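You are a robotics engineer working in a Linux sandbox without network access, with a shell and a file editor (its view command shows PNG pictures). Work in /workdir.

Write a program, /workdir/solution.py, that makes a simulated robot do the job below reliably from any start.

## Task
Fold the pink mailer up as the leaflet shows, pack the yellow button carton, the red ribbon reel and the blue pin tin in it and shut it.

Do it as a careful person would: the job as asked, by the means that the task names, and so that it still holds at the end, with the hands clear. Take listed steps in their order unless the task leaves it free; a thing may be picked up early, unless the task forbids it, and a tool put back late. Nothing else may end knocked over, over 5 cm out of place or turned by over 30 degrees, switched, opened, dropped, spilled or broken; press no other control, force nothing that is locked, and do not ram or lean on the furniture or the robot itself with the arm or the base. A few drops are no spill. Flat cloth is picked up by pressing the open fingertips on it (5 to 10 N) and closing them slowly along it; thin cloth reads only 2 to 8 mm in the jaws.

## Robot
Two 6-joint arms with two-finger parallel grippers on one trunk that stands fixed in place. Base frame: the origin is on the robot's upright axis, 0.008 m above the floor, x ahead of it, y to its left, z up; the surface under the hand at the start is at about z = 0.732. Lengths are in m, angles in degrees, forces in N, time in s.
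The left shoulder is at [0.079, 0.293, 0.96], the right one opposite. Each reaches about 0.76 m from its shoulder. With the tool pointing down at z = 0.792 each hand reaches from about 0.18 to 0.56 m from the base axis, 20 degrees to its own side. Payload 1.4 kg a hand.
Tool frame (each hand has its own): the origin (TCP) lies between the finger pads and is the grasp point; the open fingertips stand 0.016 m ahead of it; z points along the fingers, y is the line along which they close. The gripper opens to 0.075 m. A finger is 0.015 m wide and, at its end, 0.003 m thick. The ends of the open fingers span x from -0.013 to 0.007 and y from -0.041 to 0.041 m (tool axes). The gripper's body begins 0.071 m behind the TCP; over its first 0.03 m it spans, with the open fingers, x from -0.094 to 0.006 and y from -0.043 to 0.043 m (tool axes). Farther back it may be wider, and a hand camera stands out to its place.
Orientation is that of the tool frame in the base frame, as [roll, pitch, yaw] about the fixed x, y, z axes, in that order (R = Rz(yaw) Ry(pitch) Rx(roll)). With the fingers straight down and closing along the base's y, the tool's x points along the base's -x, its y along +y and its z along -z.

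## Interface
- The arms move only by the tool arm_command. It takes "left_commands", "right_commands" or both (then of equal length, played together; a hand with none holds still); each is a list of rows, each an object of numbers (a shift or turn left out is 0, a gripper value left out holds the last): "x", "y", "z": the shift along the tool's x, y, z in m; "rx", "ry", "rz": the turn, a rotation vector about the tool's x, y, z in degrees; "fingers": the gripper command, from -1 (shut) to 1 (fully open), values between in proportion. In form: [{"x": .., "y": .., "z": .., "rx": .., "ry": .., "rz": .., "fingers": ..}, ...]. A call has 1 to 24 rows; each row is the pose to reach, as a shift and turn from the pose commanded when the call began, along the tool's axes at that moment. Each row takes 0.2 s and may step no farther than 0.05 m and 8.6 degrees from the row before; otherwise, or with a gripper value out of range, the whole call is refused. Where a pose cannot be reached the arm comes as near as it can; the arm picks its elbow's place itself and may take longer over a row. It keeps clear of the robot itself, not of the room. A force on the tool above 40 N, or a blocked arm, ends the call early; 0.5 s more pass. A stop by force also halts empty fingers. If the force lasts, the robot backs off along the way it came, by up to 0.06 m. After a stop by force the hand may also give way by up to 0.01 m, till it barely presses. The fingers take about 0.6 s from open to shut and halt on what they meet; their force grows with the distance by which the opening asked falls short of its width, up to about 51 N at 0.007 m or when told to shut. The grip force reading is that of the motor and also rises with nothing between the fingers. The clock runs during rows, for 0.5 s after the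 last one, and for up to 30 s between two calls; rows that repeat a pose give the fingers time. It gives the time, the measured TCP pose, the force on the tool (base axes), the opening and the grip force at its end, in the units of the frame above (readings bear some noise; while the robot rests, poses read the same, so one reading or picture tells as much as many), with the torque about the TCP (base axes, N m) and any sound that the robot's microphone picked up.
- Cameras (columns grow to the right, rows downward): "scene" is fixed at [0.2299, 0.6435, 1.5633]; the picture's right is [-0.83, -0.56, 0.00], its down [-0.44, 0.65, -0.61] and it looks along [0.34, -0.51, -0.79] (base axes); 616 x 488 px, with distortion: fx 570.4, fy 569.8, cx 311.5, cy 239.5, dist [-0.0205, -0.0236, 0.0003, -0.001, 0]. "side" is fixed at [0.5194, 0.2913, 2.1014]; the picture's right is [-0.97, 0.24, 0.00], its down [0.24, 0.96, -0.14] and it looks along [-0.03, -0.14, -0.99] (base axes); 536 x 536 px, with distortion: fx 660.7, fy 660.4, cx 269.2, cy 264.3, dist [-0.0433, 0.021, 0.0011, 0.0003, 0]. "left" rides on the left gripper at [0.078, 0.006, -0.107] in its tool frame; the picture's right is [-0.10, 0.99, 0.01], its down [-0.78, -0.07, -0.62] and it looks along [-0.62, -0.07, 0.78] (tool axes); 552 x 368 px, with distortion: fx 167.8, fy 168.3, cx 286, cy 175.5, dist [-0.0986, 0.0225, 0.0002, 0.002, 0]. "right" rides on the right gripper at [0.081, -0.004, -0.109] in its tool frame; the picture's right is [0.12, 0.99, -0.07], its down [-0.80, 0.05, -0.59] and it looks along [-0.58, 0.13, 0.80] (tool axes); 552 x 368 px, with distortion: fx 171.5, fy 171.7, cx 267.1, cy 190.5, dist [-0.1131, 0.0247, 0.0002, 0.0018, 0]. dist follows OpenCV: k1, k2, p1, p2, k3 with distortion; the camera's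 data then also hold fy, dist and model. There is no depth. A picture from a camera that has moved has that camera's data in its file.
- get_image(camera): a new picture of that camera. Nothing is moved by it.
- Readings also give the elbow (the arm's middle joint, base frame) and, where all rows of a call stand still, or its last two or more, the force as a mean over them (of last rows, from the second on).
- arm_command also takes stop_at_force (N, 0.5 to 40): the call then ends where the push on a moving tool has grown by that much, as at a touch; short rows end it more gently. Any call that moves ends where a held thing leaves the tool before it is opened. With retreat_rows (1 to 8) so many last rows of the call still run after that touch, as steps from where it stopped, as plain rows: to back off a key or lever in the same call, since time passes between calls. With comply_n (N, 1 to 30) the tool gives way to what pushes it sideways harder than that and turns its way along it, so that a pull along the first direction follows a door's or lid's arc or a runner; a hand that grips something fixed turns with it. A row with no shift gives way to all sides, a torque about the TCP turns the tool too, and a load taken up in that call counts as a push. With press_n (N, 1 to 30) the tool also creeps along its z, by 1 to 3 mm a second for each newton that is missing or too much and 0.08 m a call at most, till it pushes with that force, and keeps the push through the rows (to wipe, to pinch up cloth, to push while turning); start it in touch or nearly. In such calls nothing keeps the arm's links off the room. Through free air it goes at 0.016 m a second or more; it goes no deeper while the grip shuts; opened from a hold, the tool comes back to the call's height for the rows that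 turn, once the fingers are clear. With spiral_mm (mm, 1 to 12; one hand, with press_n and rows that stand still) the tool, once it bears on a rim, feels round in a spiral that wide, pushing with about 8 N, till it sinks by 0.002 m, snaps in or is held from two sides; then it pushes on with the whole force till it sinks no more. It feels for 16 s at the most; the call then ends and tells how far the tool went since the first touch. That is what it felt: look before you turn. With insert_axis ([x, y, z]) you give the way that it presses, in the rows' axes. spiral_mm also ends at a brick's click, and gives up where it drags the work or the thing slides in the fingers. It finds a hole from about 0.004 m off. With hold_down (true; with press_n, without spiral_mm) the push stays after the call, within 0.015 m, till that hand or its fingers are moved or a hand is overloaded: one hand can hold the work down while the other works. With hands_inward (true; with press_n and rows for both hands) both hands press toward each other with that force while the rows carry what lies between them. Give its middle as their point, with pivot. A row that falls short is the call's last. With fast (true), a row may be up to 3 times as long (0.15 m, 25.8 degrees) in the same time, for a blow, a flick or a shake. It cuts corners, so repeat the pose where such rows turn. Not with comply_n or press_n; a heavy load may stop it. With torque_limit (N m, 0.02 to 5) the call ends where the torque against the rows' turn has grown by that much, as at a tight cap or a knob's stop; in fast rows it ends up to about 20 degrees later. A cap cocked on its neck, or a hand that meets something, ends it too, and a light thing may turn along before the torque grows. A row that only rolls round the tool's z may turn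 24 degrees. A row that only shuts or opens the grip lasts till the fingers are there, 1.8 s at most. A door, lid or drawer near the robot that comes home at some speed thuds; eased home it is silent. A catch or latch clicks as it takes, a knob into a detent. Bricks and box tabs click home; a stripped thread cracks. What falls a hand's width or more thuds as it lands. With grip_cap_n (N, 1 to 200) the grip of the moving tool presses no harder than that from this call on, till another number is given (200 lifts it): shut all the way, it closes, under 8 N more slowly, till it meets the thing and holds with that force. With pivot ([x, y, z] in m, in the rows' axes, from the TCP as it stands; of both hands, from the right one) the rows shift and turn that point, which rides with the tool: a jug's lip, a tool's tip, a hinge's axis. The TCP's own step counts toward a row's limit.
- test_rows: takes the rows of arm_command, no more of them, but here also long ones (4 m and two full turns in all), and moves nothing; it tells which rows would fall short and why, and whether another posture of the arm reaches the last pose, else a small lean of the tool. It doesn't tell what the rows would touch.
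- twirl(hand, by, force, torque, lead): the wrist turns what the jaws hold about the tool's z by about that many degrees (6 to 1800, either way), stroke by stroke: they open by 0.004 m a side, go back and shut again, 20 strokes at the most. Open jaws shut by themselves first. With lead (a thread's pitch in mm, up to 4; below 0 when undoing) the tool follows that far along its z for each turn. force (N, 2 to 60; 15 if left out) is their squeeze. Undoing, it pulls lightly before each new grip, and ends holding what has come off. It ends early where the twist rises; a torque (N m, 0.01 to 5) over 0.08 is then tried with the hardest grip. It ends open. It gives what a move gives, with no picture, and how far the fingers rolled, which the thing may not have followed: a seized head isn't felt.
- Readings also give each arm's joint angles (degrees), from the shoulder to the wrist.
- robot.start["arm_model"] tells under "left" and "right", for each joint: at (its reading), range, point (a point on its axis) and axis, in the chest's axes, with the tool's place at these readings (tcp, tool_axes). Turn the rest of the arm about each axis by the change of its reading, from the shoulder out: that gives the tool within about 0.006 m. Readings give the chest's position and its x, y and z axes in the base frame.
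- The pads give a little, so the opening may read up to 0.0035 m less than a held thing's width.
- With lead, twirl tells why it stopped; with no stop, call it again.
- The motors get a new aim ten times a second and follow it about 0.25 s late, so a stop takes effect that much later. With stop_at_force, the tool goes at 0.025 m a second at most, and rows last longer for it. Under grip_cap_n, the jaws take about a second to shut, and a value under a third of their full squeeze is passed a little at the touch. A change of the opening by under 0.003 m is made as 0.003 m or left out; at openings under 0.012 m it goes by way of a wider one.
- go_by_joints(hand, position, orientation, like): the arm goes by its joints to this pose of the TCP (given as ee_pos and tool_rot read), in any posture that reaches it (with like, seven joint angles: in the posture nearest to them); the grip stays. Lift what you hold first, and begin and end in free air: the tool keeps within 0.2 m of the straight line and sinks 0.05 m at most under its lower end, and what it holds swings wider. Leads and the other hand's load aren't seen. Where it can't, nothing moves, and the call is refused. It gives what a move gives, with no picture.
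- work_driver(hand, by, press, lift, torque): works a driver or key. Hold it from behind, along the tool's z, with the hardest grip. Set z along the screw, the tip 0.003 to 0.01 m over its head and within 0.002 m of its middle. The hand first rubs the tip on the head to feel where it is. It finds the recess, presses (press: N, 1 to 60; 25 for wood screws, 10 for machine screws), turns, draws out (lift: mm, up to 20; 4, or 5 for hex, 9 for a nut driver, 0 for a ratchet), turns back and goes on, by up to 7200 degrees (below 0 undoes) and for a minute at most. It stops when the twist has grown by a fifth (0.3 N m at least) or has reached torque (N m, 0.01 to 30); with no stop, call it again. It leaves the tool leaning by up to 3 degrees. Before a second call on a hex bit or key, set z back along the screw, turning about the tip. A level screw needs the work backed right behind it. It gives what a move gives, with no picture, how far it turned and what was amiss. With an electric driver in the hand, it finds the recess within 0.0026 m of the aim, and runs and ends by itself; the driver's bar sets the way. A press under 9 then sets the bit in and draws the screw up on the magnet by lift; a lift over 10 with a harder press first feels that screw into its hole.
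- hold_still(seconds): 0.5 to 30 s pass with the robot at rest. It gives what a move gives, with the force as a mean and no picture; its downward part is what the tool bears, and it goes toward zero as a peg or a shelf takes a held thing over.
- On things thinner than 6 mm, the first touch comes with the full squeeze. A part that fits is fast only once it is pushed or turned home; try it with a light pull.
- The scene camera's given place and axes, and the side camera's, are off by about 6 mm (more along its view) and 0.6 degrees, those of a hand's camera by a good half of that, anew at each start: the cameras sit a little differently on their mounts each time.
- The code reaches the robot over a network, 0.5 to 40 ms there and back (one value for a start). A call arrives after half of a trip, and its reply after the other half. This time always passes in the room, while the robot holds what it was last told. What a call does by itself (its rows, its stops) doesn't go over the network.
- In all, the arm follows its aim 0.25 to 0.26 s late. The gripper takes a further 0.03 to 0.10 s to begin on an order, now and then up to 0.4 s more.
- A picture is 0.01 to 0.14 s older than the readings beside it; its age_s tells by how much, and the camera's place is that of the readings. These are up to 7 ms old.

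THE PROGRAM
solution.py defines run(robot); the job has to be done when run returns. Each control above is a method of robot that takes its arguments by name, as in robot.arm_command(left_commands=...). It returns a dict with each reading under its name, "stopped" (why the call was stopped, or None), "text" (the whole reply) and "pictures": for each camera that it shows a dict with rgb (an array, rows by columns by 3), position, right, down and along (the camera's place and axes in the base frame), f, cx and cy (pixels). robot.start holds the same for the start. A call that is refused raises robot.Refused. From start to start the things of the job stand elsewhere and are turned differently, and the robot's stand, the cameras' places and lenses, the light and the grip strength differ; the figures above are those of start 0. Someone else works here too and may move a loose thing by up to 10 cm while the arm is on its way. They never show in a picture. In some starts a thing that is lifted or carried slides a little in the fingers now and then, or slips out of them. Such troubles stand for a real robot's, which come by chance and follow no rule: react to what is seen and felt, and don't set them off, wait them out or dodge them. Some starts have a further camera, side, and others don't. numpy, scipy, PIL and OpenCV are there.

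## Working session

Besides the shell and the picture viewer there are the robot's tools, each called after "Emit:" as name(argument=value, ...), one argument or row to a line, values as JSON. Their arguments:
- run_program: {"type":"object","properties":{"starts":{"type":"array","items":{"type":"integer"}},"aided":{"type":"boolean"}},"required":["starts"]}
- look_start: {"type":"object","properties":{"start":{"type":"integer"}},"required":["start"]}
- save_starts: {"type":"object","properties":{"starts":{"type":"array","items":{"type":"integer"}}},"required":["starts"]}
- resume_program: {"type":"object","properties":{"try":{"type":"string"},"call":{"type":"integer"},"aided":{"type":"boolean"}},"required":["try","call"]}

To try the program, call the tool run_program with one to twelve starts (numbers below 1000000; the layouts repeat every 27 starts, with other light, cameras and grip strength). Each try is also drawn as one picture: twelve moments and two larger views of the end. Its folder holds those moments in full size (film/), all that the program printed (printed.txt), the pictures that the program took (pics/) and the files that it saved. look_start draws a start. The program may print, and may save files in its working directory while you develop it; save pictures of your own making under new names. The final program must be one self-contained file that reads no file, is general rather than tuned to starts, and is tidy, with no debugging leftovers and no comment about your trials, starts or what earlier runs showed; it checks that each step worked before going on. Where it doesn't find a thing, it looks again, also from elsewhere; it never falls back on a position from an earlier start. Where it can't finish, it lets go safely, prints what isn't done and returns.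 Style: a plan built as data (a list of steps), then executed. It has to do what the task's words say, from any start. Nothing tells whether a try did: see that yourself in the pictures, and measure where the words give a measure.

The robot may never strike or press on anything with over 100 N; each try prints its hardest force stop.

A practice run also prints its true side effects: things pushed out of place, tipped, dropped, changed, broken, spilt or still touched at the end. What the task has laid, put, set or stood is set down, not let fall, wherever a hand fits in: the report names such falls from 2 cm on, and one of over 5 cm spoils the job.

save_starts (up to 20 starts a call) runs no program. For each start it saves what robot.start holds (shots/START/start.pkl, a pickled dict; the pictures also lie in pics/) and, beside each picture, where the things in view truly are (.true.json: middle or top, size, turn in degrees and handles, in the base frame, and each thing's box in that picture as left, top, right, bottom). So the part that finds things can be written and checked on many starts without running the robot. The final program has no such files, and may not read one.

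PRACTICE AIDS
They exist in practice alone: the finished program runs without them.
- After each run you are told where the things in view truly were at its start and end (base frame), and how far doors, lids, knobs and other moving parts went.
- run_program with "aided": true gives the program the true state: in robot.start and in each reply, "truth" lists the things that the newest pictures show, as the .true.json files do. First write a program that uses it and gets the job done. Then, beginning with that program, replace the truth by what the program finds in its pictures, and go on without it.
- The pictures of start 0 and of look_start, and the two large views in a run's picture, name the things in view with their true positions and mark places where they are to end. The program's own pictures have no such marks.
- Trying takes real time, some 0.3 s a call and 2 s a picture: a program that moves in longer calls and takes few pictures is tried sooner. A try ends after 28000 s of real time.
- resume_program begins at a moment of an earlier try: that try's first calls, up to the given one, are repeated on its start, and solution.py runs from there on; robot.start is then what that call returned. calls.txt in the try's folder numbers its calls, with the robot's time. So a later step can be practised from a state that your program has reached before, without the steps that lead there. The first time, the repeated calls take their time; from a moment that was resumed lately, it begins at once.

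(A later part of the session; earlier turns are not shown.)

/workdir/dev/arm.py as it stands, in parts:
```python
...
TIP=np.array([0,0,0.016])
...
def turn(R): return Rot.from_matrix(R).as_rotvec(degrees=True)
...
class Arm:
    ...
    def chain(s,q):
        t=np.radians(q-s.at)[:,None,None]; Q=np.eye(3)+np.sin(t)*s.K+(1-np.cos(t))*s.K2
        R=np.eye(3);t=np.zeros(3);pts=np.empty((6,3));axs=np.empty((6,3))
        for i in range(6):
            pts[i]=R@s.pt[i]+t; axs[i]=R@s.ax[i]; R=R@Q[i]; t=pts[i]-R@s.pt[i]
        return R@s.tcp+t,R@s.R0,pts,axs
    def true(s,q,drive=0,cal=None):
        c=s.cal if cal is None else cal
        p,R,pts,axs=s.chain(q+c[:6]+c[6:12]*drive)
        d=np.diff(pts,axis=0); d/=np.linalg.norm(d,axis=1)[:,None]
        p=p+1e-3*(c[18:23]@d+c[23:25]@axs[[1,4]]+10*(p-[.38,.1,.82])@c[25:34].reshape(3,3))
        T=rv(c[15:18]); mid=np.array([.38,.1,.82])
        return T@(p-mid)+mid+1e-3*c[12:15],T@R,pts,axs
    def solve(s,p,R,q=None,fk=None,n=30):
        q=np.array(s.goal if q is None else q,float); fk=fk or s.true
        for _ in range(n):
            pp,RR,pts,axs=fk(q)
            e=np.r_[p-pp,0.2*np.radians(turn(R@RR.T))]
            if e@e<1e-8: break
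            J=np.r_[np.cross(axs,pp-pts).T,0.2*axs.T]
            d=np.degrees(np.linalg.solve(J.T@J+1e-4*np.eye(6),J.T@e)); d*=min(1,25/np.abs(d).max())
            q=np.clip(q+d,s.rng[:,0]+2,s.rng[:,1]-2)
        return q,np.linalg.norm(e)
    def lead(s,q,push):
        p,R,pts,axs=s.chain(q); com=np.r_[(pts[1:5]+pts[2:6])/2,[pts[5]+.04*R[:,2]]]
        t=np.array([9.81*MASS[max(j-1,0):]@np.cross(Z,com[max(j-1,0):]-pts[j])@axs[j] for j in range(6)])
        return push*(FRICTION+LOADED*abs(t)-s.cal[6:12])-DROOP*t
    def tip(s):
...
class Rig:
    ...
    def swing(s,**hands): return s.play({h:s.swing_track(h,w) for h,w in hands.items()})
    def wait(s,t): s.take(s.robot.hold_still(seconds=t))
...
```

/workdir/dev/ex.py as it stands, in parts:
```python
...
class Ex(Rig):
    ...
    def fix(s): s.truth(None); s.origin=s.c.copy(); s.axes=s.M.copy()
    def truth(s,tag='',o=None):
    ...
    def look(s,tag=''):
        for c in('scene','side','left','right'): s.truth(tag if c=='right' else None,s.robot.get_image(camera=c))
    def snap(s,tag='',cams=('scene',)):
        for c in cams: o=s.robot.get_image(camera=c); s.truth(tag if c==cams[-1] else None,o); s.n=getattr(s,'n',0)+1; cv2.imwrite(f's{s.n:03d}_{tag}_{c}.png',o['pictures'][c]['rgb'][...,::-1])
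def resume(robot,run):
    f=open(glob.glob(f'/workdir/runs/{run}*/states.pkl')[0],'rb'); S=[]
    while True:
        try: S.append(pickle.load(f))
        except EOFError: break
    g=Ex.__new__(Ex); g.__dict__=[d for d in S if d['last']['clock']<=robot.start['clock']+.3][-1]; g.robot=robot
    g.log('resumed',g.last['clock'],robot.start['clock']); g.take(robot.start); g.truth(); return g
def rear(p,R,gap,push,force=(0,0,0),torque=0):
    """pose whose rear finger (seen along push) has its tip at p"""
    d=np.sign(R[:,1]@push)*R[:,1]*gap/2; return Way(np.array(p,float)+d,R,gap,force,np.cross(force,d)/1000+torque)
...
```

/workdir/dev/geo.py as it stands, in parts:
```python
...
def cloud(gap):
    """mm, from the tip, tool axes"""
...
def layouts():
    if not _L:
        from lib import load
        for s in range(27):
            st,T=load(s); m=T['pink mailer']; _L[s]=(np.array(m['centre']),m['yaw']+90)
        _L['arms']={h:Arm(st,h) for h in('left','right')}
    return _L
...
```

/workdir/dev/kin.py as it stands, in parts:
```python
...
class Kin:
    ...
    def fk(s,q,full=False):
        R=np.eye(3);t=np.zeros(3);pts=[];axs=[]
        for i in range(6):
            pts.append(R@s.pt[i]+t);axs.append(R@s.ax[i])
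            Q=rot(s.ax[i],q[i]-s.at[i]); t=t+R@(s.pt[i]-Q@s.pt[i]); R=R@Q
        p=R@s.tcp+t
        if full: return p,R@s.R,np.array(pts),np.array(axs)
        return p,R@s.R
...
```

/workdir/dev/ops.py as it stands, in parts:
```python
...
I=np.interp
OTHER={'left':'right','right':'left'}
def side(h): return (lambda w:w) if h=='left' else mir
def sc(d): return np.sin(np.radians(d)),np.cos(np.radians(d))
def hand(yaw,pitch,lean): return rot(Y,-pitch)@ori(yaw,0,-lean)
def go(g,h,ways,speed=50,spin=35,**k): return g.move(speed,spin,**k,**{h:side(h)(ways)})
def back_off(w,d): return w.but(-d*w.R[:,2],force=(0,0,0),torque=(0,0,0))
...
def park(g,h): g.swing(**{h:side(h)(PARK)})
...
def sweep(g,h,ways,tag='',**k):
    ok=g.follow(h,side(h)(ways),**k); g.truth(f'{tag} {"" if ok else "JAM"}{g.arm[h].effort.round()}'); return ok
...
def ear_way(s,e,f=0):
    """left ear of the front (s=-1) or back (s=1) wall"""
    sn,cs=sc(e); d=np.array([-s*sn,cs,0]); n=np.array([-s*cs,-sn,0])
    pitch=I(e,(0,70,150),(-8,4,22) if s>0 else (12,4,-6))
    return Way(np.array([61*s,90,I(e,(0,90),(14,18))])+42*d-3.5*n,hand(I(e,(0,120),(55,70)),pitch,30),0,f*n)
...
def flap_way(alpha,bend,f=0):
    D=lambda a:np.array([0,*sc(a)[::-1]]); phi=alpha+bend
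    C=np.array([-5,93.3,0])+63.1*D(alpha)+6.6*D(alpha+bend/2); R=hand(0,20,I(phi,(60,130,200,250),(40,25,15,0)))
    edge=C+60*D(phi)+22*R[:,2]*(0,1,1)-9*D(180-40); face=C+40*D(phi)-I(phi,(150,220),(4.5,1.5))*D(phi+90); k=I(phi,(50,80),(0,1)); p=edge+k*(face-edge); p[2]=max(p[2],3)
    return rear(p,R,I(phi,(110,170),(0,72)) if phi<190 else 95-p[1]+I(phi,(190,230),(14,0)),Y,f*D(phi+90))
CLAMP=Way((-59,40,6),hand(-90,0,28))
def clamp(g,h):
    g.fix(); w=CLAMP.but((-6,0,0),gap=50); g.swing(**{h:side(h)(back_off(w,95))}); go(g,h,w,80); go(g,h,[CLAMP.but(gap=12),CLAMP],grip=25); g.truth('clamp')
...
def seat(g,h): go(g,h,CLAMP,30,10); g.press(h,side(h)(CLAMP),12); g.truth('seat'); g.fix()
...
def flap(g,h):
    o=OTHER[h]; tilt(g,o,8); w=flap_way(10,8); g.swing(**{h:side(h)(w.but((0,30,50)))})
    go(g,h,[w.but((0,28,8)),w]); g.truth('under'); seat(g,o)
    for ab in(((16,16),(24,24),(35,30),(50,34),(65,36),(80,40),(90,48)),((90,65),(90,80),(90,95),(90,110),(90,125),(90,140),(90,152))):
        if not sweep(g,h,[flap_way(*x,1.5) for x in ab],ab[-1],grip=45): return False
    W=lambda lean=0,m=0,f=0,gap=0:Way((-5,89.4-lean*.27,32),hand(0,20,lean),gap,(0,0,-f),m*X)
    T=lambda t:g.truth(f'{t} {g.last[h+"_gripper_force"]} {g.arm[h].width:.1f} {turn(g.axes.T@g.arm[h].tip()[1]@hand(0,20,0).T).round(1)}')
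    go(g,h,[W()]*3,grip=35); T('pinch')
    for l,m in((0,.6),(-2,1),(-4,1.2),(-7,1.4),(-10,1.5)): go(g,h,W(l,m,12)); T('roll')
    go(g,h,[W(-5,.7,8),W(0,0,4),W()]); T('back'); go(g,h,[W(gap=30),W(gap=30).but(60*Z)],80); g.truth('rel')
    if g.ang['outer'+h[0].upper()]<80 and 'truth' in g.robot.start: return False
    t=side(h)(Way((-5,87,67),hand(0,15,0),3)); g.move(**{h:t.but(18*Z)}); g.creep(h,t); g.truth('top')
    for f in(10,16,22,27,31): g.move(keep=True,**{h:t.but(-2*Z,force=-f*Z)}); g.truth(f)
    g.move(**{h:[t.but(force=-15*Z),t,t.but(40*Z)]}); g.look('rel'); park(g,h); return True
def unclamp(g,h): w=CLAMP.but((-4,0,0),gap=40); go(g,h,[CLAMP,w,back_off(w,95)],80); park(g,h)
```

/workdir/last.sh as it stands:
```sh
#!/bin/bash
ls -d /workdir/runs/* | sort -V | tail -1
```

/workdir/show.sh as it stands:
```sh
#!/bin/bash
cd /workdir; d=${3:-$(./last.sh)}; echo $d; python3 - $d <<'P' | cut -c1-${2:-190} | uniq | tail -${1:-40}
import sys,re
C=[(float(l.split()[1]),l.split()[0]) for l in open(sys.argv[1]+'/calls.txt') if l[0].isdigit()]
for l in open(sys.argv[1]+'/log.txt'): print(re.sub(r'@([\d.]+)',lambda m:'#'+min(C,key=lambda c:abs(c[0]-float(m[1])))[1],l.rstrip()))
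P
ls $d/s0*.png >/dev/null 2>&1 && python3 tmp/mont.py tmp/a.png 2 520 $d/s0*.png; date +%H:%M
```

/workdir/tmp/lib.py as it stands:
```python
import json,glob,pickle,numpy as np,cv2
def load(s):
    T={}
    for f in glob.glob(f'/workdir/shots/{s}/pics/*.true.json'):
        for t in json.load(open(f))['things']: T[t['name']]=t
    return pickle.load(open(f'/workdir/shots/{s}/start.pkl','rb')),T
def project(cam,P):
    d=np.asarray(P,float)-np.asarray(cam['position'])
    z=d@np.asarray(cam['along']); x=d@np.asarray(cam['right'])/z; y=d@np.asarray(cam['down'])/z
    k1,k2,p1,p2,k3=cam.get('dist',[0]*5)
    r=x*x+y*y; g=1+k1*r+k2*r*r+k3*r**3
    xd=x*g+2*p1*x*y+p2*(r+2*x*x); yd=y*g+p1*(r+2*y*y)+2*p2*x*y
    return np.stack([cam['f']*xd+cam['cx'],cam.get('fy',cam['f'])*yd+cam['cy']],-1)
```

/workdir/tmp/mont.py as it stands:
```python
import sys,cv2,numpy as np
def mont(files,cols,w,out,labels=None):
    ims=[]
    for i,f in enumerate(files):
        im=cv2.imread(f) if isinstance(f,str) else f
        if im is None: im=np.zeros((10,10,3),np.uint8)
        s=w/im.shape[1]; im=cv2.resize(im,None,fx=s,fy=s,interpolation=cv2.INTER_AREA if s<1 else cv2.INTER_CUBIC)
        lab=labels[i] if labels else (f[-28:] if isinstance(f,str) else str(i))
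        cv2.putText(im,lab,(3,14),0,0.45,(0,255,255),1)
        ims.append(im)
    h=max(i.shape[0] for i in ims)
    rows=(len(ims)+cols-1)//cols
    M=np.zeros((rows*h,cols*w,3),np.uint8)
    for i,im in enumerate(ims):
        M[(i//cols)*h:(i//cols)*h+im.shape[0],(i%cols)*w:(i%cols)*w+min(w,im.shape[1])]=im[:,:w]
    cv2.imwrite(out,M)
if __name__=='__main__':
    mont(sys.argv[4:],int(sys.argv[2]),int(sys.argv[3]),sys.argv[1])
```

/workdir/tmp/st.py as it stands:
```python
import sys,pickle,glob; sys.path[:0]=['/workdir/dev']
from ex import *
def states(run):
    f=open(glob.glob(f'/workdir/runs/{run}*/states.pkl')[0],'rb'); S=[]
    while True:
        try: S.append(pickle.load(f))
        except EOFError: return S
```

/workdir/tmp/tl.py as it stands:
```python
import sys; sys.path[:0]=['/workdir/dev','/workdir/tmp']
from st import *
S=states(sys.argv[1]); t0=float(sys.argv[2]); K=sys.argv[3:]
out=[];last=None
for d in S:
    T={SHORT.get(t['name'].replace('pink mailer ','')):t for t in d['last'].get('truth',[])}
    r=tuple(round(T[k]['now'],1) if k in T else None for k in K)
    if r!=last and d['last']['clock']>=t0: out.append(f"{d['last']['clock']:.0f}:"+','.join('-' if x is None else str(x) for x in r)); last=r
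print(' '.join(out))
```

```bash
cd /workdir && cat >> dev/ops.py <<'P'
def tuck_way(t,gap=0,out=0,m=0):
    return Way(on('tuck',dict(back=89,tuck=t),(258,52+out,0)),rot(Y,-t)@hand(TY,0,85),gap,torque=-m*Y)
TY=90
def tuck(g,h,top=116):
    g.fix(); g.swing(**{h:side(h)(tuck_way(0,45,70))}); go(g,h,tuck_way(0,45),80); go(g,h,[tuck_way(0,12),tuck_way(0)],grip=35); g.truth('tuck')
    go(g,h,[tuck_way(t,m=.2) for t in np.linspace(15,top,8)],spin=45); g.truth('rolled')
    go(g,h,[tuck_way(t) for t in(100,80,62)]+[tuck_way(62,24),tuck_way(62,24,75)],80,50); g.look('rel')
def wing_way(e,f=0):
    sn,cs=sc(e); d=np.array([-sn,cs,0]); n=np.array([-cs,-sn,0])
    return Way(np.array([61,82,130])+40*d-3.5*n,hand(I(e,(0,120),(55,70)),I(e,(0,70,150),(-15,10,35)),52),0,f*n)
def wing(g,h,top=152):
    w=wing_way(0).but((16,0,0)); g.swing(**{h:side(h)(w.but((0,45,20)))}); go(g,h,w,90)
    sweep(g,h,[wing_way(e,2) for e in(0,20,40)],'wing40') and sweep(g,h,[wing_way(e,2.5) for e in(60,80,100)],100) and sweep(g,h,[wing_way(e,2.5) for e in(120,138,top)],top,tol=3)
    g.wait(5)
    go(g,h,[wing_way(e) for e in(135,115,95,80)]+[wing_way(80).but((0,60,10))],70); g.look('rel'); park(g,h)
def close(g,h,s=28,t=116,lean=45):
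    P=lambda l,t,d:on('tuck' if d>0 else 'lid',dict(back=89,lid=l+1,tuck=t),(236.8+d,5,-1.5)); gap=np.linalg.norm(P(0,t,s)-P(0,t,-s))
    A=lambda l,k,gap,f=0:rear(P(l,k,s),hand(-90,max(-17,l-90+t/2),lean),gap,X,-f*Z)
    B=lambda l,pitch,gap,f:rear(P(l,t,-s),hand(-90,pitch,lean),gap,-X,-f*Z)
    g.fix(); g.swing(**{h:side(h)(A(0,55,55).but((0,90,40)))}); go(g,h,[A(0,55,55).but(30*Z),A(0,55,55).but(8*Z)],80)
    for l,k,gp in((1,65,55),(4,82,55),(9,100,50),(15,t,45),(15,t,gap)): sweep(g,h,[A(l,k,gp,4)],(l,k),grip=20)
    for l in(30,45,60,73): go(g,h,[A(l-7,t,gap,3),A(l,t,gap,2)]); g.truth(l)
    g.snap('in',('side',OTHER[h]))
    go(g,h,[B(74,25,55,3),B(76,15,70,3)]); g.truth('open'); go(g,h,[B(84,10,70,4),B(91,10,70,8)]); g.truth('down'); g.wait(4)
    go(g,h,[B(90,10,70,0),B(90,10,70,0).but(60*Z)]); g.truth('rel'); park(g,h); g.look('end')
P
cat > solution.py <<'P'
import sys; sys.path[:0]=['/workdir/dev']
from ops import *
def run(robot):
    g=resume(robot,'080'); g.look()
    if g.ang['outerL']<85 or g.ang['outerR']<85: return
    clamp(g,'left'); seat(g,'left'); tuck(g,'right'); wing(g,'right'); unclamp(g,'left')
    clamp(g,'right'); seat(g,'right'); wing(g,'left'); unclamp(g,'right'); close(g,'left')
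P
tail -1 runs/080_start7/calls.txt; python3 tmp/dry.py 080 324
```

```text
324 400.8 s get_image
near limit right [ 8. 60. 71. 79.  4. 59.] [0.5 0.5] [  62. -122.  199.]
UNREACHABLE right 0.01008771729314247 [ 13.  46.  98.   6.   4. 116.] [6]
```

```bash
cd /workdir && cat > tmp/marg.py <<'P'
import sys; sys.path[:0]=['/workdir/dev','/workdir/tmp']
from ops import *
import ops
def marg(h,ways,xs=(.36,.40),ys=(.05,.2),yaw=0):
    a=geo.layouts()['arms'][h]; out=[]
    for y in ys:
        for x in xs:
            q=None; worst=(99,0,0); E=0; low=1; step=0
            for i,w in enumerate(side(h)(ways)):
                q2,e=geo.ik(h,np.array([x,y,.74]),yaw,w.p,w.R,q); step=max(step,0 if q is None else abs(q2-q).max()); q=q2
                m=np.minimum(q-a.rng[:,0],a.rng[:,1]-q); worst=min(worst,(m.min(),m.argmin()+1,i)); E=max(E,e); low=min(low,a.chain(q)[2][3:5,0].min())
            out.append('%3.0f J%d@%d'%worst+f' s{step:.0f}'+(f' E{E*1000:.0f}' if E>.002 else '')+(f' x{low:.2f}' if low<.2 else ''))
    return ' |'.join('%-22s'%o for o in out)
P
python3 - <<'P'
import sys; sys.path[:0]=['/workdir/tmp']
from marg import *
print(geo.layouts()['arms']['left'].rng.T)
for h in('left','right'):
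  for ty in(90,-90):
    for lean in(45,60,72):
        W=[Way(on('tuck',dict(back=89,tuck=t),(258,52,0)),rot(Y,-t)@hand(ty,0,lean)) for t in np.linspace(0,116,9)]
        print(h,ty,lean,marg(h,W))
P
```

```text
[[-148.  -88.    2.  -88.    2. -118.]
 [ 173.  118.  175.   88.  178.  118.]]
left 90 45   2 J3@8 s29 E360 x0.15 |  2 J4@6 s27 E313 x0.18 |  2 J3@8 s45 E486 x0.12 |  2 J4@7 s42 E356 x0.19
left 90 60   2 J4@6 s24 E222      |  2 J4@7 s23 E169      |  2 J4@7 s67 E337      |  2 J4@0 s57 E279     
left 90 72   2 J4@7 s20 E135      |  2 J4@7 s20 E102      |  2 J4@0 s44 E279      |  2 J4@0 s42 E319     
left -90 45   2 J2@8 s102 E460 x0.06 |  2 J3@7 s37 E559 x0.11 |  2 J3@6 s43 E406 x0.09 |  2 J3@7 s39 E439 x0.09
left -90 60   2 J3@7 s35 E513 x0.11 |  2 J3@8 s28 E389 x0.15 |  2 J3@7 s69 E346 x0.12 |  2 J3@8 s58 E508 x0.11
left -90 72   2 J3@8 s26 E339 x0.15 |  2 J4@6 s24 E276      |  2 J4@0 s121 E290 x0.19 |  2 J4@0 s84 E358 x0.18
right 90 45   2 J4@6 s24 E338 x0.15 |  2 J4@6 s23 E253      |  2 J4@7 s19 E143      |  2 J4@7 s19 E98      
right 90 60   2 J4@6 s18 E173      |  2 J4@7 s18 E124      |  2 J4@7 s14 E105      |  2 J4@8 s13 E96      
right 90 72   2 J4@7 s12 E83       |  2 J4@7 s13 E55       |  2 J4@8 s11 E143      |  2 J6@0 s10 E136     
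right -90 45   2 J3@8 s28 E440 x0.12 |  2 J3@8 s26 E401 x0.13 |  2 J4@7 s22 E135      |  2 J4@7 s38 E100     
right -90 60   2 J3@8 s23 E372 x0.13 |  2 J4@6 s22 E311 x0.17 |  2 J4@7 s17 E111      |  2 J4@7 s17 E75      
right -90 72   2 J4@6 s18 E260 x0.18 |  2 J4@6 s17 E177      |  2 J4@7 s13 E66       |  2 J4@8 s13 E33      
```

```bash
cd /workdir && python3 - <<'P'
import sys; sys.path[:0]=['/workdir/tmp']
from marg import *
for h in('left','right'):
  for ty in(90,-90):
    for lean in(20,40,55):
      for top in(65,78):
        W=[Way(on('tuck',dict(back=89,lid=-t/6,tuck=t*7/6),(258,45,0)),rot(Y,-t)@hand(ty,0,lean)) for t in np.linspace(0,top,7)]
        if h=='right' or top==65: print(h,ty,lean,top,marg(h,W,xs=(.37,.42)))
P
```

```text
left 90 20 65  11 J6@2 s23           | 13 J6@2 s22           | 16 J4@0 s25           | 10 J4@0 s24          
left 90 40 65  17 J6@1 s21           | 18 J6@1 s19           | 14 J4@0 s24           |  9 J4@0 s23          
left 90 55 65  20 J6@0 s18           | 21 J6@0 s17           |  9 J4@0 s23           |  3 J4@0 s23          
left -90 20 65  19 J4@0 s23           |  9 J4@0 s23           | 13 J3@6 s26 x0.20     |  8 J4@0 s25          
left -90 40 65  21 J3@6 s22           | 24 J4@0 s21           | 13 J4@0 s26           |  7 J4@0 s25          
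left -90 55 65  21 J3@6 s21           | 32 J3@6 s19           |  5 J6@4 s26           |  2 J4@0 s25 E7       
right 90 20 65   2 J6@0 s21 E16       |  2 J6@0 s21 E5        |  2 J6@0 s37 E68       |  2 J2@2 s49 E528     
right 90 20 78   2 J6@0 s29 E16       |  2 J6@0 s27 E5        |  2 J6@0 s41 E68       |  2 J6@0 s34 E68      
right 90 40 65   2 J6@0 s18 E9        |  2 J6@0 s17           |  2 J6@0 s15 E74       |  2 J6@0 s16 E61      
right 90 40 78   2 J6@0 s22 E9        |  2 J6@0 s21           |  2 J6@0 s18 E74       |  2 J6@0 s19 E61      
right 90 55 65   2 J6@0 s14 E19       |  2 J6@0 s14 E8        |  2 J6@0 s11 E94       |  2 J6@0 s11 E82      
right 90 55 78   2 J6@0 s17 E19       |  2 J6@0 s17 E8        |  2 J6@0 s13 E94       |  2 J6@0 s13 E82      
right -90 20 65  13 J4@0 s21           |  7 J4@0 s23 E37       |  2 J2@3 s50 E467      | 19 J4@0 s32 E79      
right -90 20 78  13 J4@0 s29           |  7 J4@0 s28 E37       | 20 J4@1 s28 E46       | 19 J4@0 s26 E79      
right -90 40 65  35 J3@6 s19           | 28 J4@0 s19           | 23 J3@0 s29           |  2 J2@2 s49 E525     
right -90 40 78  17 J4@6 s25           | 22 J4@6 s24           | 23 J3@0 s33           | 28 J3@0 s31 E28      
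right -90 55 65  31 J3@6 s17           | 38 J4@6 s16           | 43 J4@6 s14           | 41 J3@0 s19          
right -90 55 78  12 J4@6 s22           | 18 J4@6 s20           | 27 J4@6 s17           | 31 J4@6 s22          
```

```bash
cd /workdir && python3 - <<'P'
s=open('dev/ops.py').read()
a=s.index("def tuck_way"); b=s.index("def wing_way")
s=s[:a]+'''def tuck_way(t,gap=0,out=0,m=0):
    return back_off(Way(on('tuck',dict(back=89,lid=-t/10,tuck=t*1.1),(250,45,0)),hand(-90,t,56),gap,torque=-m*Y),out)
def tuck(g,h,top=80):
    g.fix(); g.swing(**{h:side(h)(tuck_way(0,45,75))}); go(g,h,tuck_way(0,45),80); go(g,h,[tuck_way(0,12),tuck_way(0)],grip=35); g.truth('tuck')
    go(g,h,[tuck_way(t,m=.2) for t in np.linspace(15,top,6)],spin=45); g.truth('rolled'); g.wait(4)
    go(g,h,[tuck_way(t) for t in(65,50)]+[tuck_way(50,24),tuck_way(50,24,75)],80,50); g.look('rel')
'''+s[b:]
open('dev/ops.py','w').write(s)
P
python3 tmp/dry.py 080 324
```

```text
UNREACHABLE swing right 0.060831975184314296 [ 5. 75. 26. 86. 37. 46.] [6]
```

```bash
cd /workdir && python3 - <<'P'
s=open('dev/ops.py').read()
a=s.index("def close(")
s=s[:a]+'''def corner(l,t,d): return on('tuck' if d>0 else 'lid',dict(back=89,lid=l+1,tuck=t),(236.8+d,5,-1.5))
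CS,CT,CL=28,116,45
CG=np.linalg.norm(corner(0,CT,CS)-corner(0,CT,-CS))
def CA(l,k,gap,f=0): return rear(corner(l,k,CS),hand(-90,max(-8,l-90+CT/2),CL),gap,X,-f*Z)
def CB(l,pitch,gap,f): return rear(corner(l,CT,-CS),hand(-90,pitch,CL),gap,-X,-f*Z)
def close(g,h):
    A,B,t,gap=CA,CB,CT,CG
    g.fix(); g.swing(**{h:side(h)(A(0,50,60).but((0,90,35)))}); go(g,h,[A(0,50,60).but(30*Z),A(0,50,60).but(8*Z)],80)
    for l,k,gp in((2,60,60),(6,80,60),(13,100,55),(24,t,45),(24,t,gap)): sweep(g,h,[A(l,k,gp,4)],(l,k),grip=20)
    for l in(40,56,73): go(g,h,[A(l-8,t,gap,3),A(l,t,gap,2)]); g.truth(l)
    g.snap('in',('side',OTHER[h]))
    go(g,h,[B(74,25,55,3),B(76,15,70,3)]); g.truth('open'); go(g,h,[B(84,10,70,4),B(91,10,70,8)]); g.truth('down'); g.wait(4)
    go(g,h,[B(90,10,70,0),B(90,10,70,0).but(60*Z)]); g.truth('rel'); park(g,h); g.look('end')
def shift(g,h,x,y,yaw):
    g.origin[:2]=x,y; g.axes=rot(Z,yaw); go(g,h,CLAMP.but(Z),40,15); g.truth('shift')
'''
s=s.replace("C=np.array([-5,93.3,0])","C=np.array([-12,93.3,0])").replace("R=hand(0,20,I(phi","R=hand(0,24,I(phi").replace("Way((-5,89.4-lean*.27,32),hand(0,20,lean)","Way((-9,89.4-lean*.27,32),hand(0,24,lean)").replace("Way((-5,87,67),hand(0,15,0),3)","Way((-12,87,67),hand(0,22,0),3)").replace("in(10,16,22,27,31)","in(10,16,22)")
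open('dev/ops.py','w').write(s)
P
python3 - <<'P'
import sys; sys.path[:0]=['/workdir/tmp']
from marg import *
OPS=dict(tuck=[tuck_way(0,45,75)]+[tuck_way(t) for t in range(0,81,16)]+[tuck_way(50,24,75)],
 wing=[wing_way(0).but((16,45,20))]+[wing_way(e) for e in range(0,151,30)],
 close=[CA(0,50,60).but((0,90,35)),CA(0,50,60).but(30*Z),CA(24,116,45),CA(50,116,30),CA(73,116,30),CB(91,10,70,0)],
 clamp=[back_off(CLAMP,95),CLAMP], flap=[flap_way(10,8).but((0,30,50))]+[flap_way(*x) for x in((10,8),(50,34),(90,48),(90,95),(90,152))],
 bear=[ear_way(1,0).but((20,30,5))]+[ear_way(1,e) for e in range(0,151,30)], fear=[ear_way(-1,0).but((-20,30,5))]+[ear_way(-1,e) for e in range(0,151,30)])
for k,W in OPS.items():
  for h in('left','right'): print('%-6s%-6s'%(k,h),marg(h,W,xs=(.365,.41)))
P
```

```text
tuck  left     2 J4@6 s78 E4        |  8 J4@6 s70           |  2 J4@0 s127 E125     |  2 J4@0 s115 E154    
tuck  right    7 J4@6 s56           | 13 J4@6 s52           | 23 J4@6 s37           | 28 J4@6 s35          
wing  left     4 J4@0 s19           |  2 J4@0 s22 E52       |  2 J4@0 s34 E126      |  2 J4@0 s24 E166     
wing  right   23 J4@0 s19           | 13 J4@0 s21           |  7 J6@5 s17           | 10 J6@5 s20          
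close left    10 J4@0 s48 x0.18     |  2 J4@0 s47 E5        |  2 J4@0 s52 E105 x0.18 |  2 J4@0 s52 E191     
close right   22 J4@0 s39 x0.19     | 10 J4@1 s56           | 23 J4@0 s39 E29       | 12 J3@2 s70 E55      
clamp left    41 J3@1 s24           | 52 J3@1 s21           | 20 J6@0 s28           | 21 J6@0 s25          
clamp right   55 J3@0 s17           | 58 J4@0 s16           | 57 J4@0 s16           | 51 J4@0 s16          
flap  left    37 J3@2 s23           | 43 J5@0 s20           | 30 J4@0 s25           | 29 J4@0 s23          
flap  right   32 J3@1 s19           | 44 J3@1 s18           | 38 J3@0 s26           | 44 J4@5 s24          
bear  left    35 J4@0 s14           | 25 J4@0 s17           | 15 J4@0 s16           |  2 J4@0 s35 E40      
bear  right   20 J6@6 s14           | 23 J6@6 s17           |  4 J6@5 s15           |  8 J6@5 s21          
fear  left    25 J3@0 s9            | 35 J6@6 s8            | 45 J3@1 s9            | 46 J4@6 s8           
fear  right   14 J6@6 s8            | 18 J6@6 s8            |  2 J6@5 s9 E24        |  2 J6@6 s9 E9        
```

```bash
cd /workdir && python3 - <<'P'
s=open('dev/arm.py').read()
a=s.index("    def solve("); b=s.index("    def lead(")
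s=s[:a]+'''    def solve(s,p,R,q=None,fk=None,n=30):
        """joint angles for a pose; at a joint's limit the fingertip keeps its place and the hand's lean gives way"""
        lo,hi=s.rng[:,0]+6,s.rng[:,1]-6; q=np.clip(s.goal if q is None else q,lo,hi); fk=fk or s.true; p=p+R@TIP
        for _ in range(n):
            pp,RR,pts,axs=fk(q); pp=pp+RR@TIP
            e=np.r_[p-pp,0.02*np.radians(turn(R@RR.T))]; J=np.r_[np.cross(axs,pp-pts).T,0.02*axs.T]; free=np.ones(6,bool)
            for _ in range(3):
                d=np.degrees(np.linalg.solve((J*free).T@(J*free)+(1e-6+.1*e@e)*np.eye(6),(J*free).T@e)); stuck=(q<=lo)&(d<0)|(q>=hi)&(d>0)
                if not stuck.any(): break
                free&=~stuck
            big=np.abs(d).max(); q=np.clip(q+d*min(1,25/max(big,1e-9)),lo,hi)
            if big<.05: break
        return q,np.linalg.norm(e)
'''+s[b:]
open('dev/arm.py','w').write(s)
P
cat > solution.py <<'P'
import sys; sys.path[:0]=['/workdir/dev']
from ops import *
def run(robot):
    g=resume(robot,'080'); g.look()
    if g.ang['outerL']<85 or g.ang['outerR']<85: return
    clamp(g,'left'); shift(g,'left',.38,.02,0); seat(g,'left'); tuck(g,'right'); wing(g,'right'); unclamp(g,'left')
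    clamp(g,'right'); seat(g,'right'); wing(g,'left'); unclamp(g,'right'); close(g,'right')
P
python3 tmp/dry.py 080 324
```

```text
dry ok
```

Emit:
resume_program(
  try="080_start7",
  call=324,
  aided=true,
)

```text
start 7: the program ran to its end; ended at 538 s after 113 calls; force stops 0; side effects: notions mailer front is still touched; picture: runs/081_start7/film.png
truly, at the start (base frame, m): pink mailer middle [0.348, 0.094, 0.741], turned -79.0 degrees; yellow button carton middle [0.457, -0.227, 0.757], turned 136.0 degrees; pink mailer inside top [0.352, 0.095, 0.742], turned -79.0 degrees; red ribbon reel middle [0.307, -0.225, 0.758], turned 7.0 degrees; blue pin tin middle [0.376, -0.238, 0.756], turned 52.0 degrees; pink mailer front wall middle [0.259, 0.077, 0.741], turned to 0.0 degrees (shut 90.0, open 0.0); pink mailer right front ear middle [0.283, -0.037, 0.741], turned to -0.0 degrees (shut 90.0, open 0.0); notions board middle [0.373, -0.232, 0.744], turned -87.0 degrees; pink mailer right outer wall middle [0.372, -0.028, 0.741], turned to -0.0 degrees (shut 90.0, open 0.0); pink mailer right wall top middle [0.379, -0.063, 0.741], turned to 0.0 degrees (shut 90.0, open 0.0); pink mailer right inner wall middle [0.385, -0.096, 0.741], turned to 0.0 degrees (shut 90.0, open 0.0); pink mailer left front ear middle [0.237, 0.191, 0.741], turned to -0.0 degrees (shut 90.0, open 0.0); pink mailer back wall middle [0.437, 0.112, 0.741], turned to -0.0 degrees (shut 90.0, open 0.0); pink mailer left outer wall middle [0.323, 0.217, 0.741], turned to -0.0 degrees (shut 90.0, open 0.0); pink mailer right back ear middle [0.458, -0.002, 0.741], turned to 0.0 degrees (shut 90.0, open 0.0); pink mailer left wall top middle [0.316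, 0.251, 0.741], turned to 0.0 degrees (shut 90.0, open 0.0)
truly, at the end (base frame, m): pink mailer middle [0.231, 0.06, 0.747], turned -89.0 degrees; yellow button carton middle [0.457, -0.227, 0.757], turned 136.0 degrees; red ribbon reel middle [0.307, -0.225, 0.758], turned 7.0 degrees; blue pin tin middle [0.376, -0.238, 0.756], turned 52.0 degrees; notions board middle [0.373, -0.232, 0.744], turned -87.0 degrees; pink mailer left lid wing middle [0.232, 0.148, 0.865], turned to 83.7 degrees (shut 90.0, open 0.0); pink mailer left wall top middle [0.216, 0.152, 0.806], turned to 90.2 degrees (shut 90.0, open 0.0); pink mailer lid middle [0.256, 0.064, 0.875], turned to 7.0 degrees (shut 90.0, open 0.0); pink mailer left outer wall middle [0.223, 0.154, 0.776], turned to 89.6 degrees (shut 90.0, open 0.0); pink mailer back wall middle [0.282, 0.062, 0.79], turned to 90.7 degrees (shut 90.0, open 0.0); pink mailer right lid wing middle [0.237, -0.027, 0.87], turned to 68.5 degrees (shut 90.0, open 0.0); pink mailer tuck flap middle [0.211, 0.065, 0.94], turned to 47.3 degrees (shut 90.0, open 0.0); pink mailer right wall top middle [0.22, -0.029, 0.811], turned to 93.8 degrees (shut 90.0, open 0.0); pink mailer right outer wall middle [0.226, -0.033, 0.78], turned to 89.6 degrees (shut 90.0, open 0.0); pink mailer right inner wall middle [0.226, -0.025, 0.78], turned to 85.6 degrees (shut 90.0, open 0.0); pink mailer front wall middle [0.167, 0.059, 0.766], turned to 91.1 degrees (shut 90.0, open 0.0)
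truly, parts that move: pink mailer front wall turns from 90 (shut) to 0 (open) degrees: 0 at the start, 0 to 92.3 on the way, 91.1 at the end; pink mailer right front ear turns from 90 (shut) to 0 (open) degrees: -0 at the start, -0 to 90 on the way, 89.5 at the end; pink mailer right outer wall turns from 90 (shut) to 0 (open) degrees: -0 at the start, -0 to 90.4 on the way, 89.6 at the end; pink mailer right wall top turns from 90 (shut) to 0 (open) degrees: 0 at the start, 0 to 94.9 on the way, 93.8 at the end; pink mailer right inner wall turns from 90 (shut) to 0 (open) degrees: 0 at the start, 0 to 110.1 on the way, 85.6 at the end; pink mailer left front ear turns from 90 (shut) to 0 (open) degrees: -0 at the start, -0 to 90.1 on the way, 89.5 at the end; pink mailer back wall turns from 90 (shut) to 0 (open) degrees: -0 at the start, -0 to 92.3 on the way, 90.7 at the end; pink mailer left outer wall turns from 90 (shut) to 0 (open) degrees: -0 at the start, -0 to 90.4 on the way, 89.6 at the end
```

```bash
cd /workdir && ./show.sh 60
```

```text
/workdir/runs/081_start7
resumed 400.7 400.8
 #322 c 6,4,0 11,0  | l 1,191,132 e1,1,2 F-1,-1,-2 g1
clamp #331 c -1,0,0 11,0 back=89 | l -59,41,5 e0,1,-1 F-3,1,0 g2
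shift #332 c -2,2,0 1,0  | l -61,43,5 e-2,3,-2 F-3,3,2 g2
seat #335 c -2,2,0 1,0  | l -62,44,4 e-3,4,-2 F-0,1,15 g2
tuck #338 c 0,0,0 1,0  | r 61,-43,188 e-2,2,-3 F0,-1,3 g2
EXTRA {'the left forearm leant on something, up to 8 N': ''}
rolled #339 c 2,-2,0 0,0 back=87 lid=-4 tuck=86 | r 64,-47,178 e-1,-2,-1 F-1,-1,3 g2
EXTRA {'the left forearm leant on something, up to 23 N': ''}
rel #341 c 8,-4,0 1,0 tuck=80 | r 31,-107,216 e1,-0,3 F2,2,-1 g24
EXTRA {'the left forearm leant on something, up to 4 N': ''}
wing40 [ 0.  1. -1.] #350 c 8,-4,0 1,0 wingR=56 | r 35,-115,130 e-3,0,-0 F5,-3,-1 g0
100 [1. 1. 0.] #354 c 8,-4,0 1,0 wingR=101 | r 25,-79,132 e4,-1,2 F2,-2,-1 g0
152 [-1.  1.  0.] #362 c 8,-4,0 1,0 wingR=144 | r 41,-49,131 e2,-1,1 F-1,-2,2 g0
rel #364 c 8,-4,0 1,0 wingR=68 | r 24,-152,140 e2,0,-0 F-3,1,1 g0
clamp #374 c 1,0,1 1,1 back=89 lid=-1 | r -59,-41,6 e0,-1,-0 F-2,-1,-1 g2
seat #377 c 1,0,0 1,0  | r -60,-43,2 e-1,-3,-4 F1,-0,12 g2
wing40 [-3. -1.  0.] #383 c -1,0,2 1,1 back=91 wingL=26 | l 42,117,130 e4,2,-0 F6,3,-2 g0
100 [ 4.  0. -1.] #392 c -1,0,0 1,0 tuck=37 wingL=102 | l 17,77,129 e-4,-1,-1 F1,2,-1 g0
152 [ 3. -1. -0.] #397 c -1,0,0 1,0 lid=-5 wingL=144 | l 42,49,130 e2,1,-0 F-2,2,1 g0
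rel #399 c -1,0,0 1,0 back=89 lid=-1 wingL=84 | l 24,153,140 e2,1,-0 F-4,-2,0 g0
(2, 60) [ 0. -1.  1.] #412 c -20,-1,0 -1,0 back=91 lid=2 tuck=48 | r 61,-9,180 e-1,-4,-8 F5,1,0 g59
(6, 80) [ 0. -1. -1.] #414 c -26,0,0 -1,0 lid=4 | r 51,-5,178 e1,0,2 F6,1,2 g59
(13, 100) [ 1. -1. -7.] #418 c -62,2,0 -7,0 lid=1 | r 34,-4,166 e-1,1,4 F-1,-0,0 g56
(24, 116) [1. 0. 0.] #422 c -68,2,0 -8,0  | r 16,-5,141 e-1,-0,-3 F5,2,0 g44
(24, 116) [0. 0. 0.] #423 c -68,2,0 -8,0  | r 10,-5,145 e-0,-0,-0 F5,1,0 g32
40 #424 c -95,5,0 -16,0 lid=4 | r -15,-12,118 e-4,-7,-10 F2,2,-0 g32
56 #425 c -122,12,0 -17,0 lid=13 | r -26,-7,105 e-0,-2,-2 F2,2,1 g32
73 #426 c -155,39,4 -3,7 innerR=85 lid=17 topR=95 | r -31,2,87 e3,7,8 F1,1,2 g32
in #426 c -156,42,7 0,13 lid=15 | r -31,2,87 e3,7,8 F1,1,2 g32
open #429 c -154,41,13 3,21 lid=8 | r -57,-14,68 e1,-9,-9 F-1,-1,-0 g70
down #430 c -158,40,6 1,12  | r -55,-23,45 e6,-18,-12 F6,-3,6 g70
rel #432 c -157,41,6 1,12  | r -57,-6,120 e4,-1,2 F-2,-0,-2 g70
end #433 c -157,41,6 1,12  | r 3,-190,131 e3,-0,1 F-0,1,-3 g37
14:23
```

```bash
cd /workdir && python3 tmp/tl.py 081 400 wingR tuck lid | cut -c1-900; ls runs/081_start7/film; grep -n -E '^(409|410|411|412|414|418) ' runs/081_start7/calls.txt; python3 - <<'P'
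import sys; sys.path[:0]=['dev','tmp']
from st import *
for d in states('081'):
    o=d['last']
    if 500<o['clock']<518: print(o['clock'],[t['centre'] for t in o['truth'] if t['name']=='pink mailer'],(d['arm']['right'].tip()[0]-d['origin'])@d['axes']*1000)
P
```

```text
404:1.0,-,-0.5 408:1.0,-,-0.4 410:1.0,-,-0.6 415:1.0,-1.0,-0.6 419:1.0,1.5,-1.5 422:1.0,86.1,-4.5 429:1.0,80.5,-3.7 433:1.0,-,-3.6 434:1.1,-,-3.6 435:17.9,-,-3.6 436:39.9,-,-3.6 437:56.4,-,-3.6 438:74.2,80.5,-3.6 439:83.9,80.5,-3.6 440:100.9,80.5,-3.6 441:116.5,80.5,-3.6 442:118.0,80.5,-3.6 442:118.3,80.5,-3.6 443:118.2,80.5,-3.6 444:126.5,80.5,-3.6 445:128.5,80.5,-3.6 446:140.3,80.5,-3.6 446:144.3,80.5,-3.6 454:68.2,-,-4.7 456:68.2,-,- 458:68.3,-,-0.7 465:68.3,-,- 475:-,-,-1.7 476:-,-,-1.3 477:-,-,-0.3 478:-,-,0.0 480:-,-,0.1 482:-,30.4,0.1 483:-,30.5,0.1 484:-,30.6,0.1 484:-,30.9,0.1 485:-,36.8,-0.5 486:-,37.0,-0.5 487:-,38.1,-2.2 489:-,38.1,-3.8 489:-,38.1,-5.0 490:-,38.1,-5.4 498:68.3,-,- 502:68.3,-,-1.0 507:68.3,38.2,-1.0 510:68.3,46.6,1.3 510:68.3,48.8,6.7 511:68.3,48.6,5.6 512:68.3,48.5,2.6 513:68.3,48.5,2.5 514:68.4,48.4,4.2 514:68.4,48.4,4.1 516:68.4,48.4,9.8 516:68.4,48.4,10.1 
00_258s.png
01_289s.png
02_305s.png
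03_340s.png
04_377s.png
05_399s.png
06_426s.png
07_429s.png
08_454s.png
09_498s.png
10_525s.png
11_538s.png
409:409 510.4 s arm_command
410:410 511.1 s arm_command
411:411 511.9 s arm_command
412:412 512.6 s arm_command
414:414 514.2 s arm_command
418:418 517.8 s arm_command
502.3 [[0.389, 0.022, 0.741]] [-59.7 -81.5  90.9]
504.4 [[0.389, 0.022, 0.741]] [   0.1 -189.5  130.7]
507.4 [[0.389, 0.022, 0.741]] [ 70.3 -93.7 226.6]
509.5 [[0.389, 0.022, 0.741]] [ 67.3  -2.9 200.2]
510.4 [[0.38, 0.021, 0.741]] [ 63.7 -10.4 176.7]
511.1 [[0.378, 0.021, 0.741]] [ 63.2  -9.7 177.1]
511.9 [[0.369, 0.021, 0.741]] [ 60.8  -9.5 179.7]
512.6 [[0.369, 0.021, 0.741]] [ 61.   -9.3 180.3]
513.5 [[0.367, 0.022, 0.741]] [ 54.5  -5.3 180.6]
514.2 [[0.363, 0.022, 0.741]] [ 50.9  -5.  178.4]
515.7 [[0.363, 0.022, 0.741]] [ 37.7   1.  176.2]
516.4 [[0.363, 0.022, 0.741]] [ 37.4   1.2 176. ]
517.1 [[0.33, 0.023, 0.741]] [ 33.3  -2.3 168.2]
517.8 [[0.327, 0.023, 0.741]] [ 34.   -4.4 165.8]
```

View /workdir/runs/081_start7/film.png

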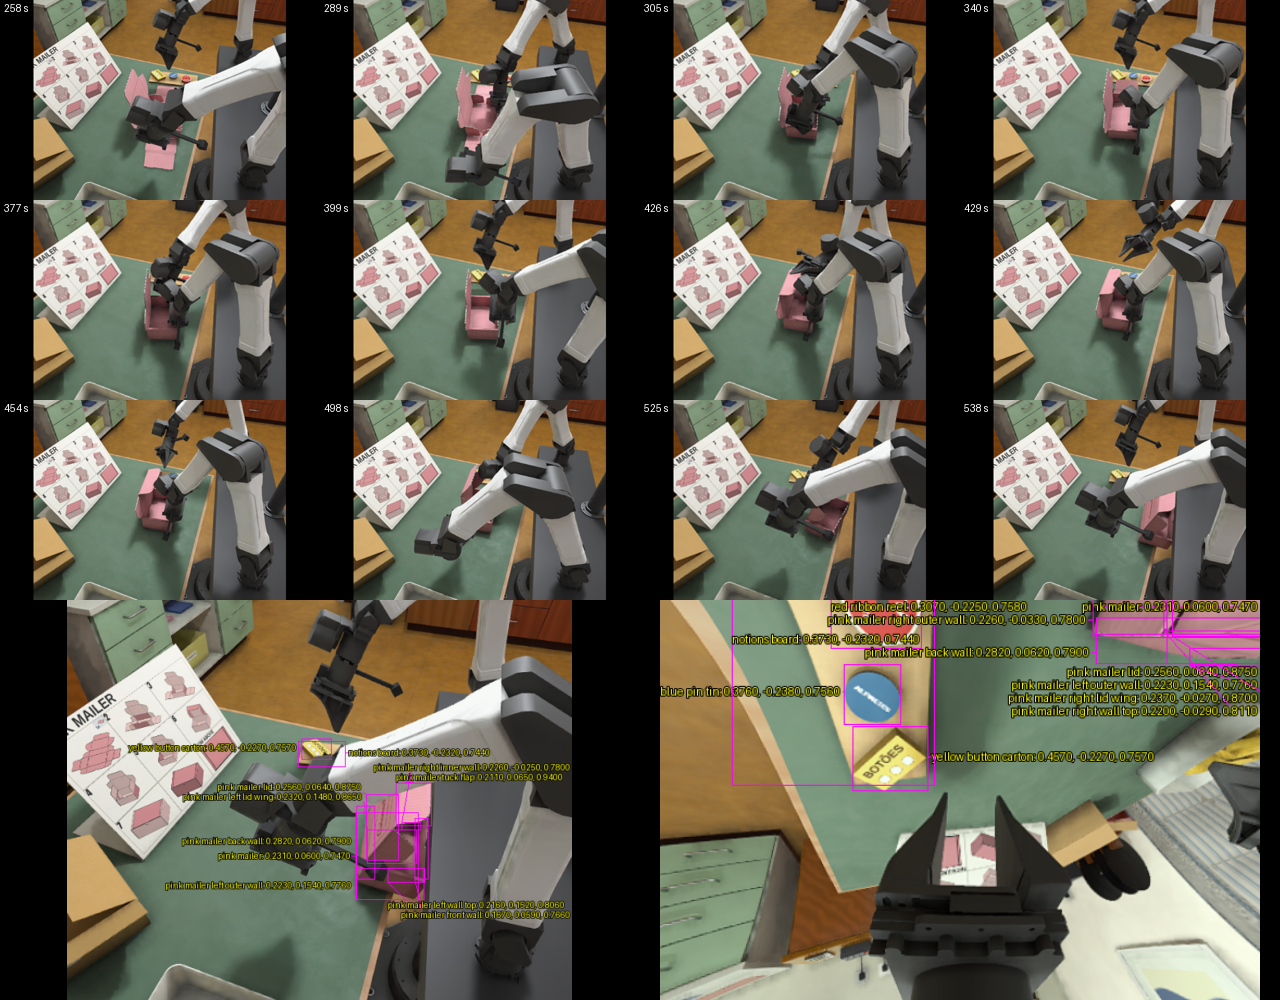

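```bash
cd /workdir && ls runs/081_start7/pics/*.png | sed -n '5,12p' | tr '\n' ' '; python3 - <<'P'
import sys,json,glob; sys.path[:0]=['dev','tmp']
from st import *
from mont import mont
from lib import load
d=[d for d in states('081') if d['last']['clock']<430][-1]
st,_=load(7); ims=[]
for c in('scene','side'):
    f=sorted(glob.glob(f'runs/081_start7/pics/*_{c}.png')); print(f[:4]); im=cv2.resize(cv2.imread(f[2]),None,fx=3,fy=3,interpolation=cv2.INTER_CUBIC); im=(255*(im/255)**.6).astype(np.uint8); cam=st['pictures'][c]; Q=[]
    for h,a in d['arm'].items():
        p,R=a.tip(); P,L=geo.cloud(a.width); q=project(cam,p+P@R.T/1000)*3+1; Q.append(q)
        for x in q: cv2.circle(im,tuple(x.astype(int)),1,(0,255,255) if h=='left' else (255,255,0),-1)
        for x in project(cam,a.true(a.q)[2])*3+1: cv2.circle(im,tuple(x.astype(int)),4,(0,0,255),-1)
    m=np.concatenate(Q).mean(0).astype(int); ims.append(im[max(0,m[1]-300):m[1]+300,max(0,m[0]-330):m[0]+330])
mont(ims,2,660,'tmp/a.png')
P
```

```text
runs/081_start7/pics/373_right.png runs/081_start7/pics/388_scene.png runs/081_start7/pics/389_side.png runs/081_start7/pics/390_left.png runs/081_start7/pics/391_right.png runs/081_start7/pics/412_scene.png runs/081_start7/pics/413_side.png runs/081_start7/pics/414_left.png ['runs/081_start7/pics/370_scene.png', 'runs/081_start7/pics/388_scene.png', 'runs/081_start7/pics/412_scene.png', 'runs/081_start7/pics/448_scene.png']
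['runs/081_start7/pics/371_side.png', 'runs/081_start7/pics/389_side.png', 'runs/081_start7/pics/413_side.png', 'runs/081_start7/pics/449_side.png']
```

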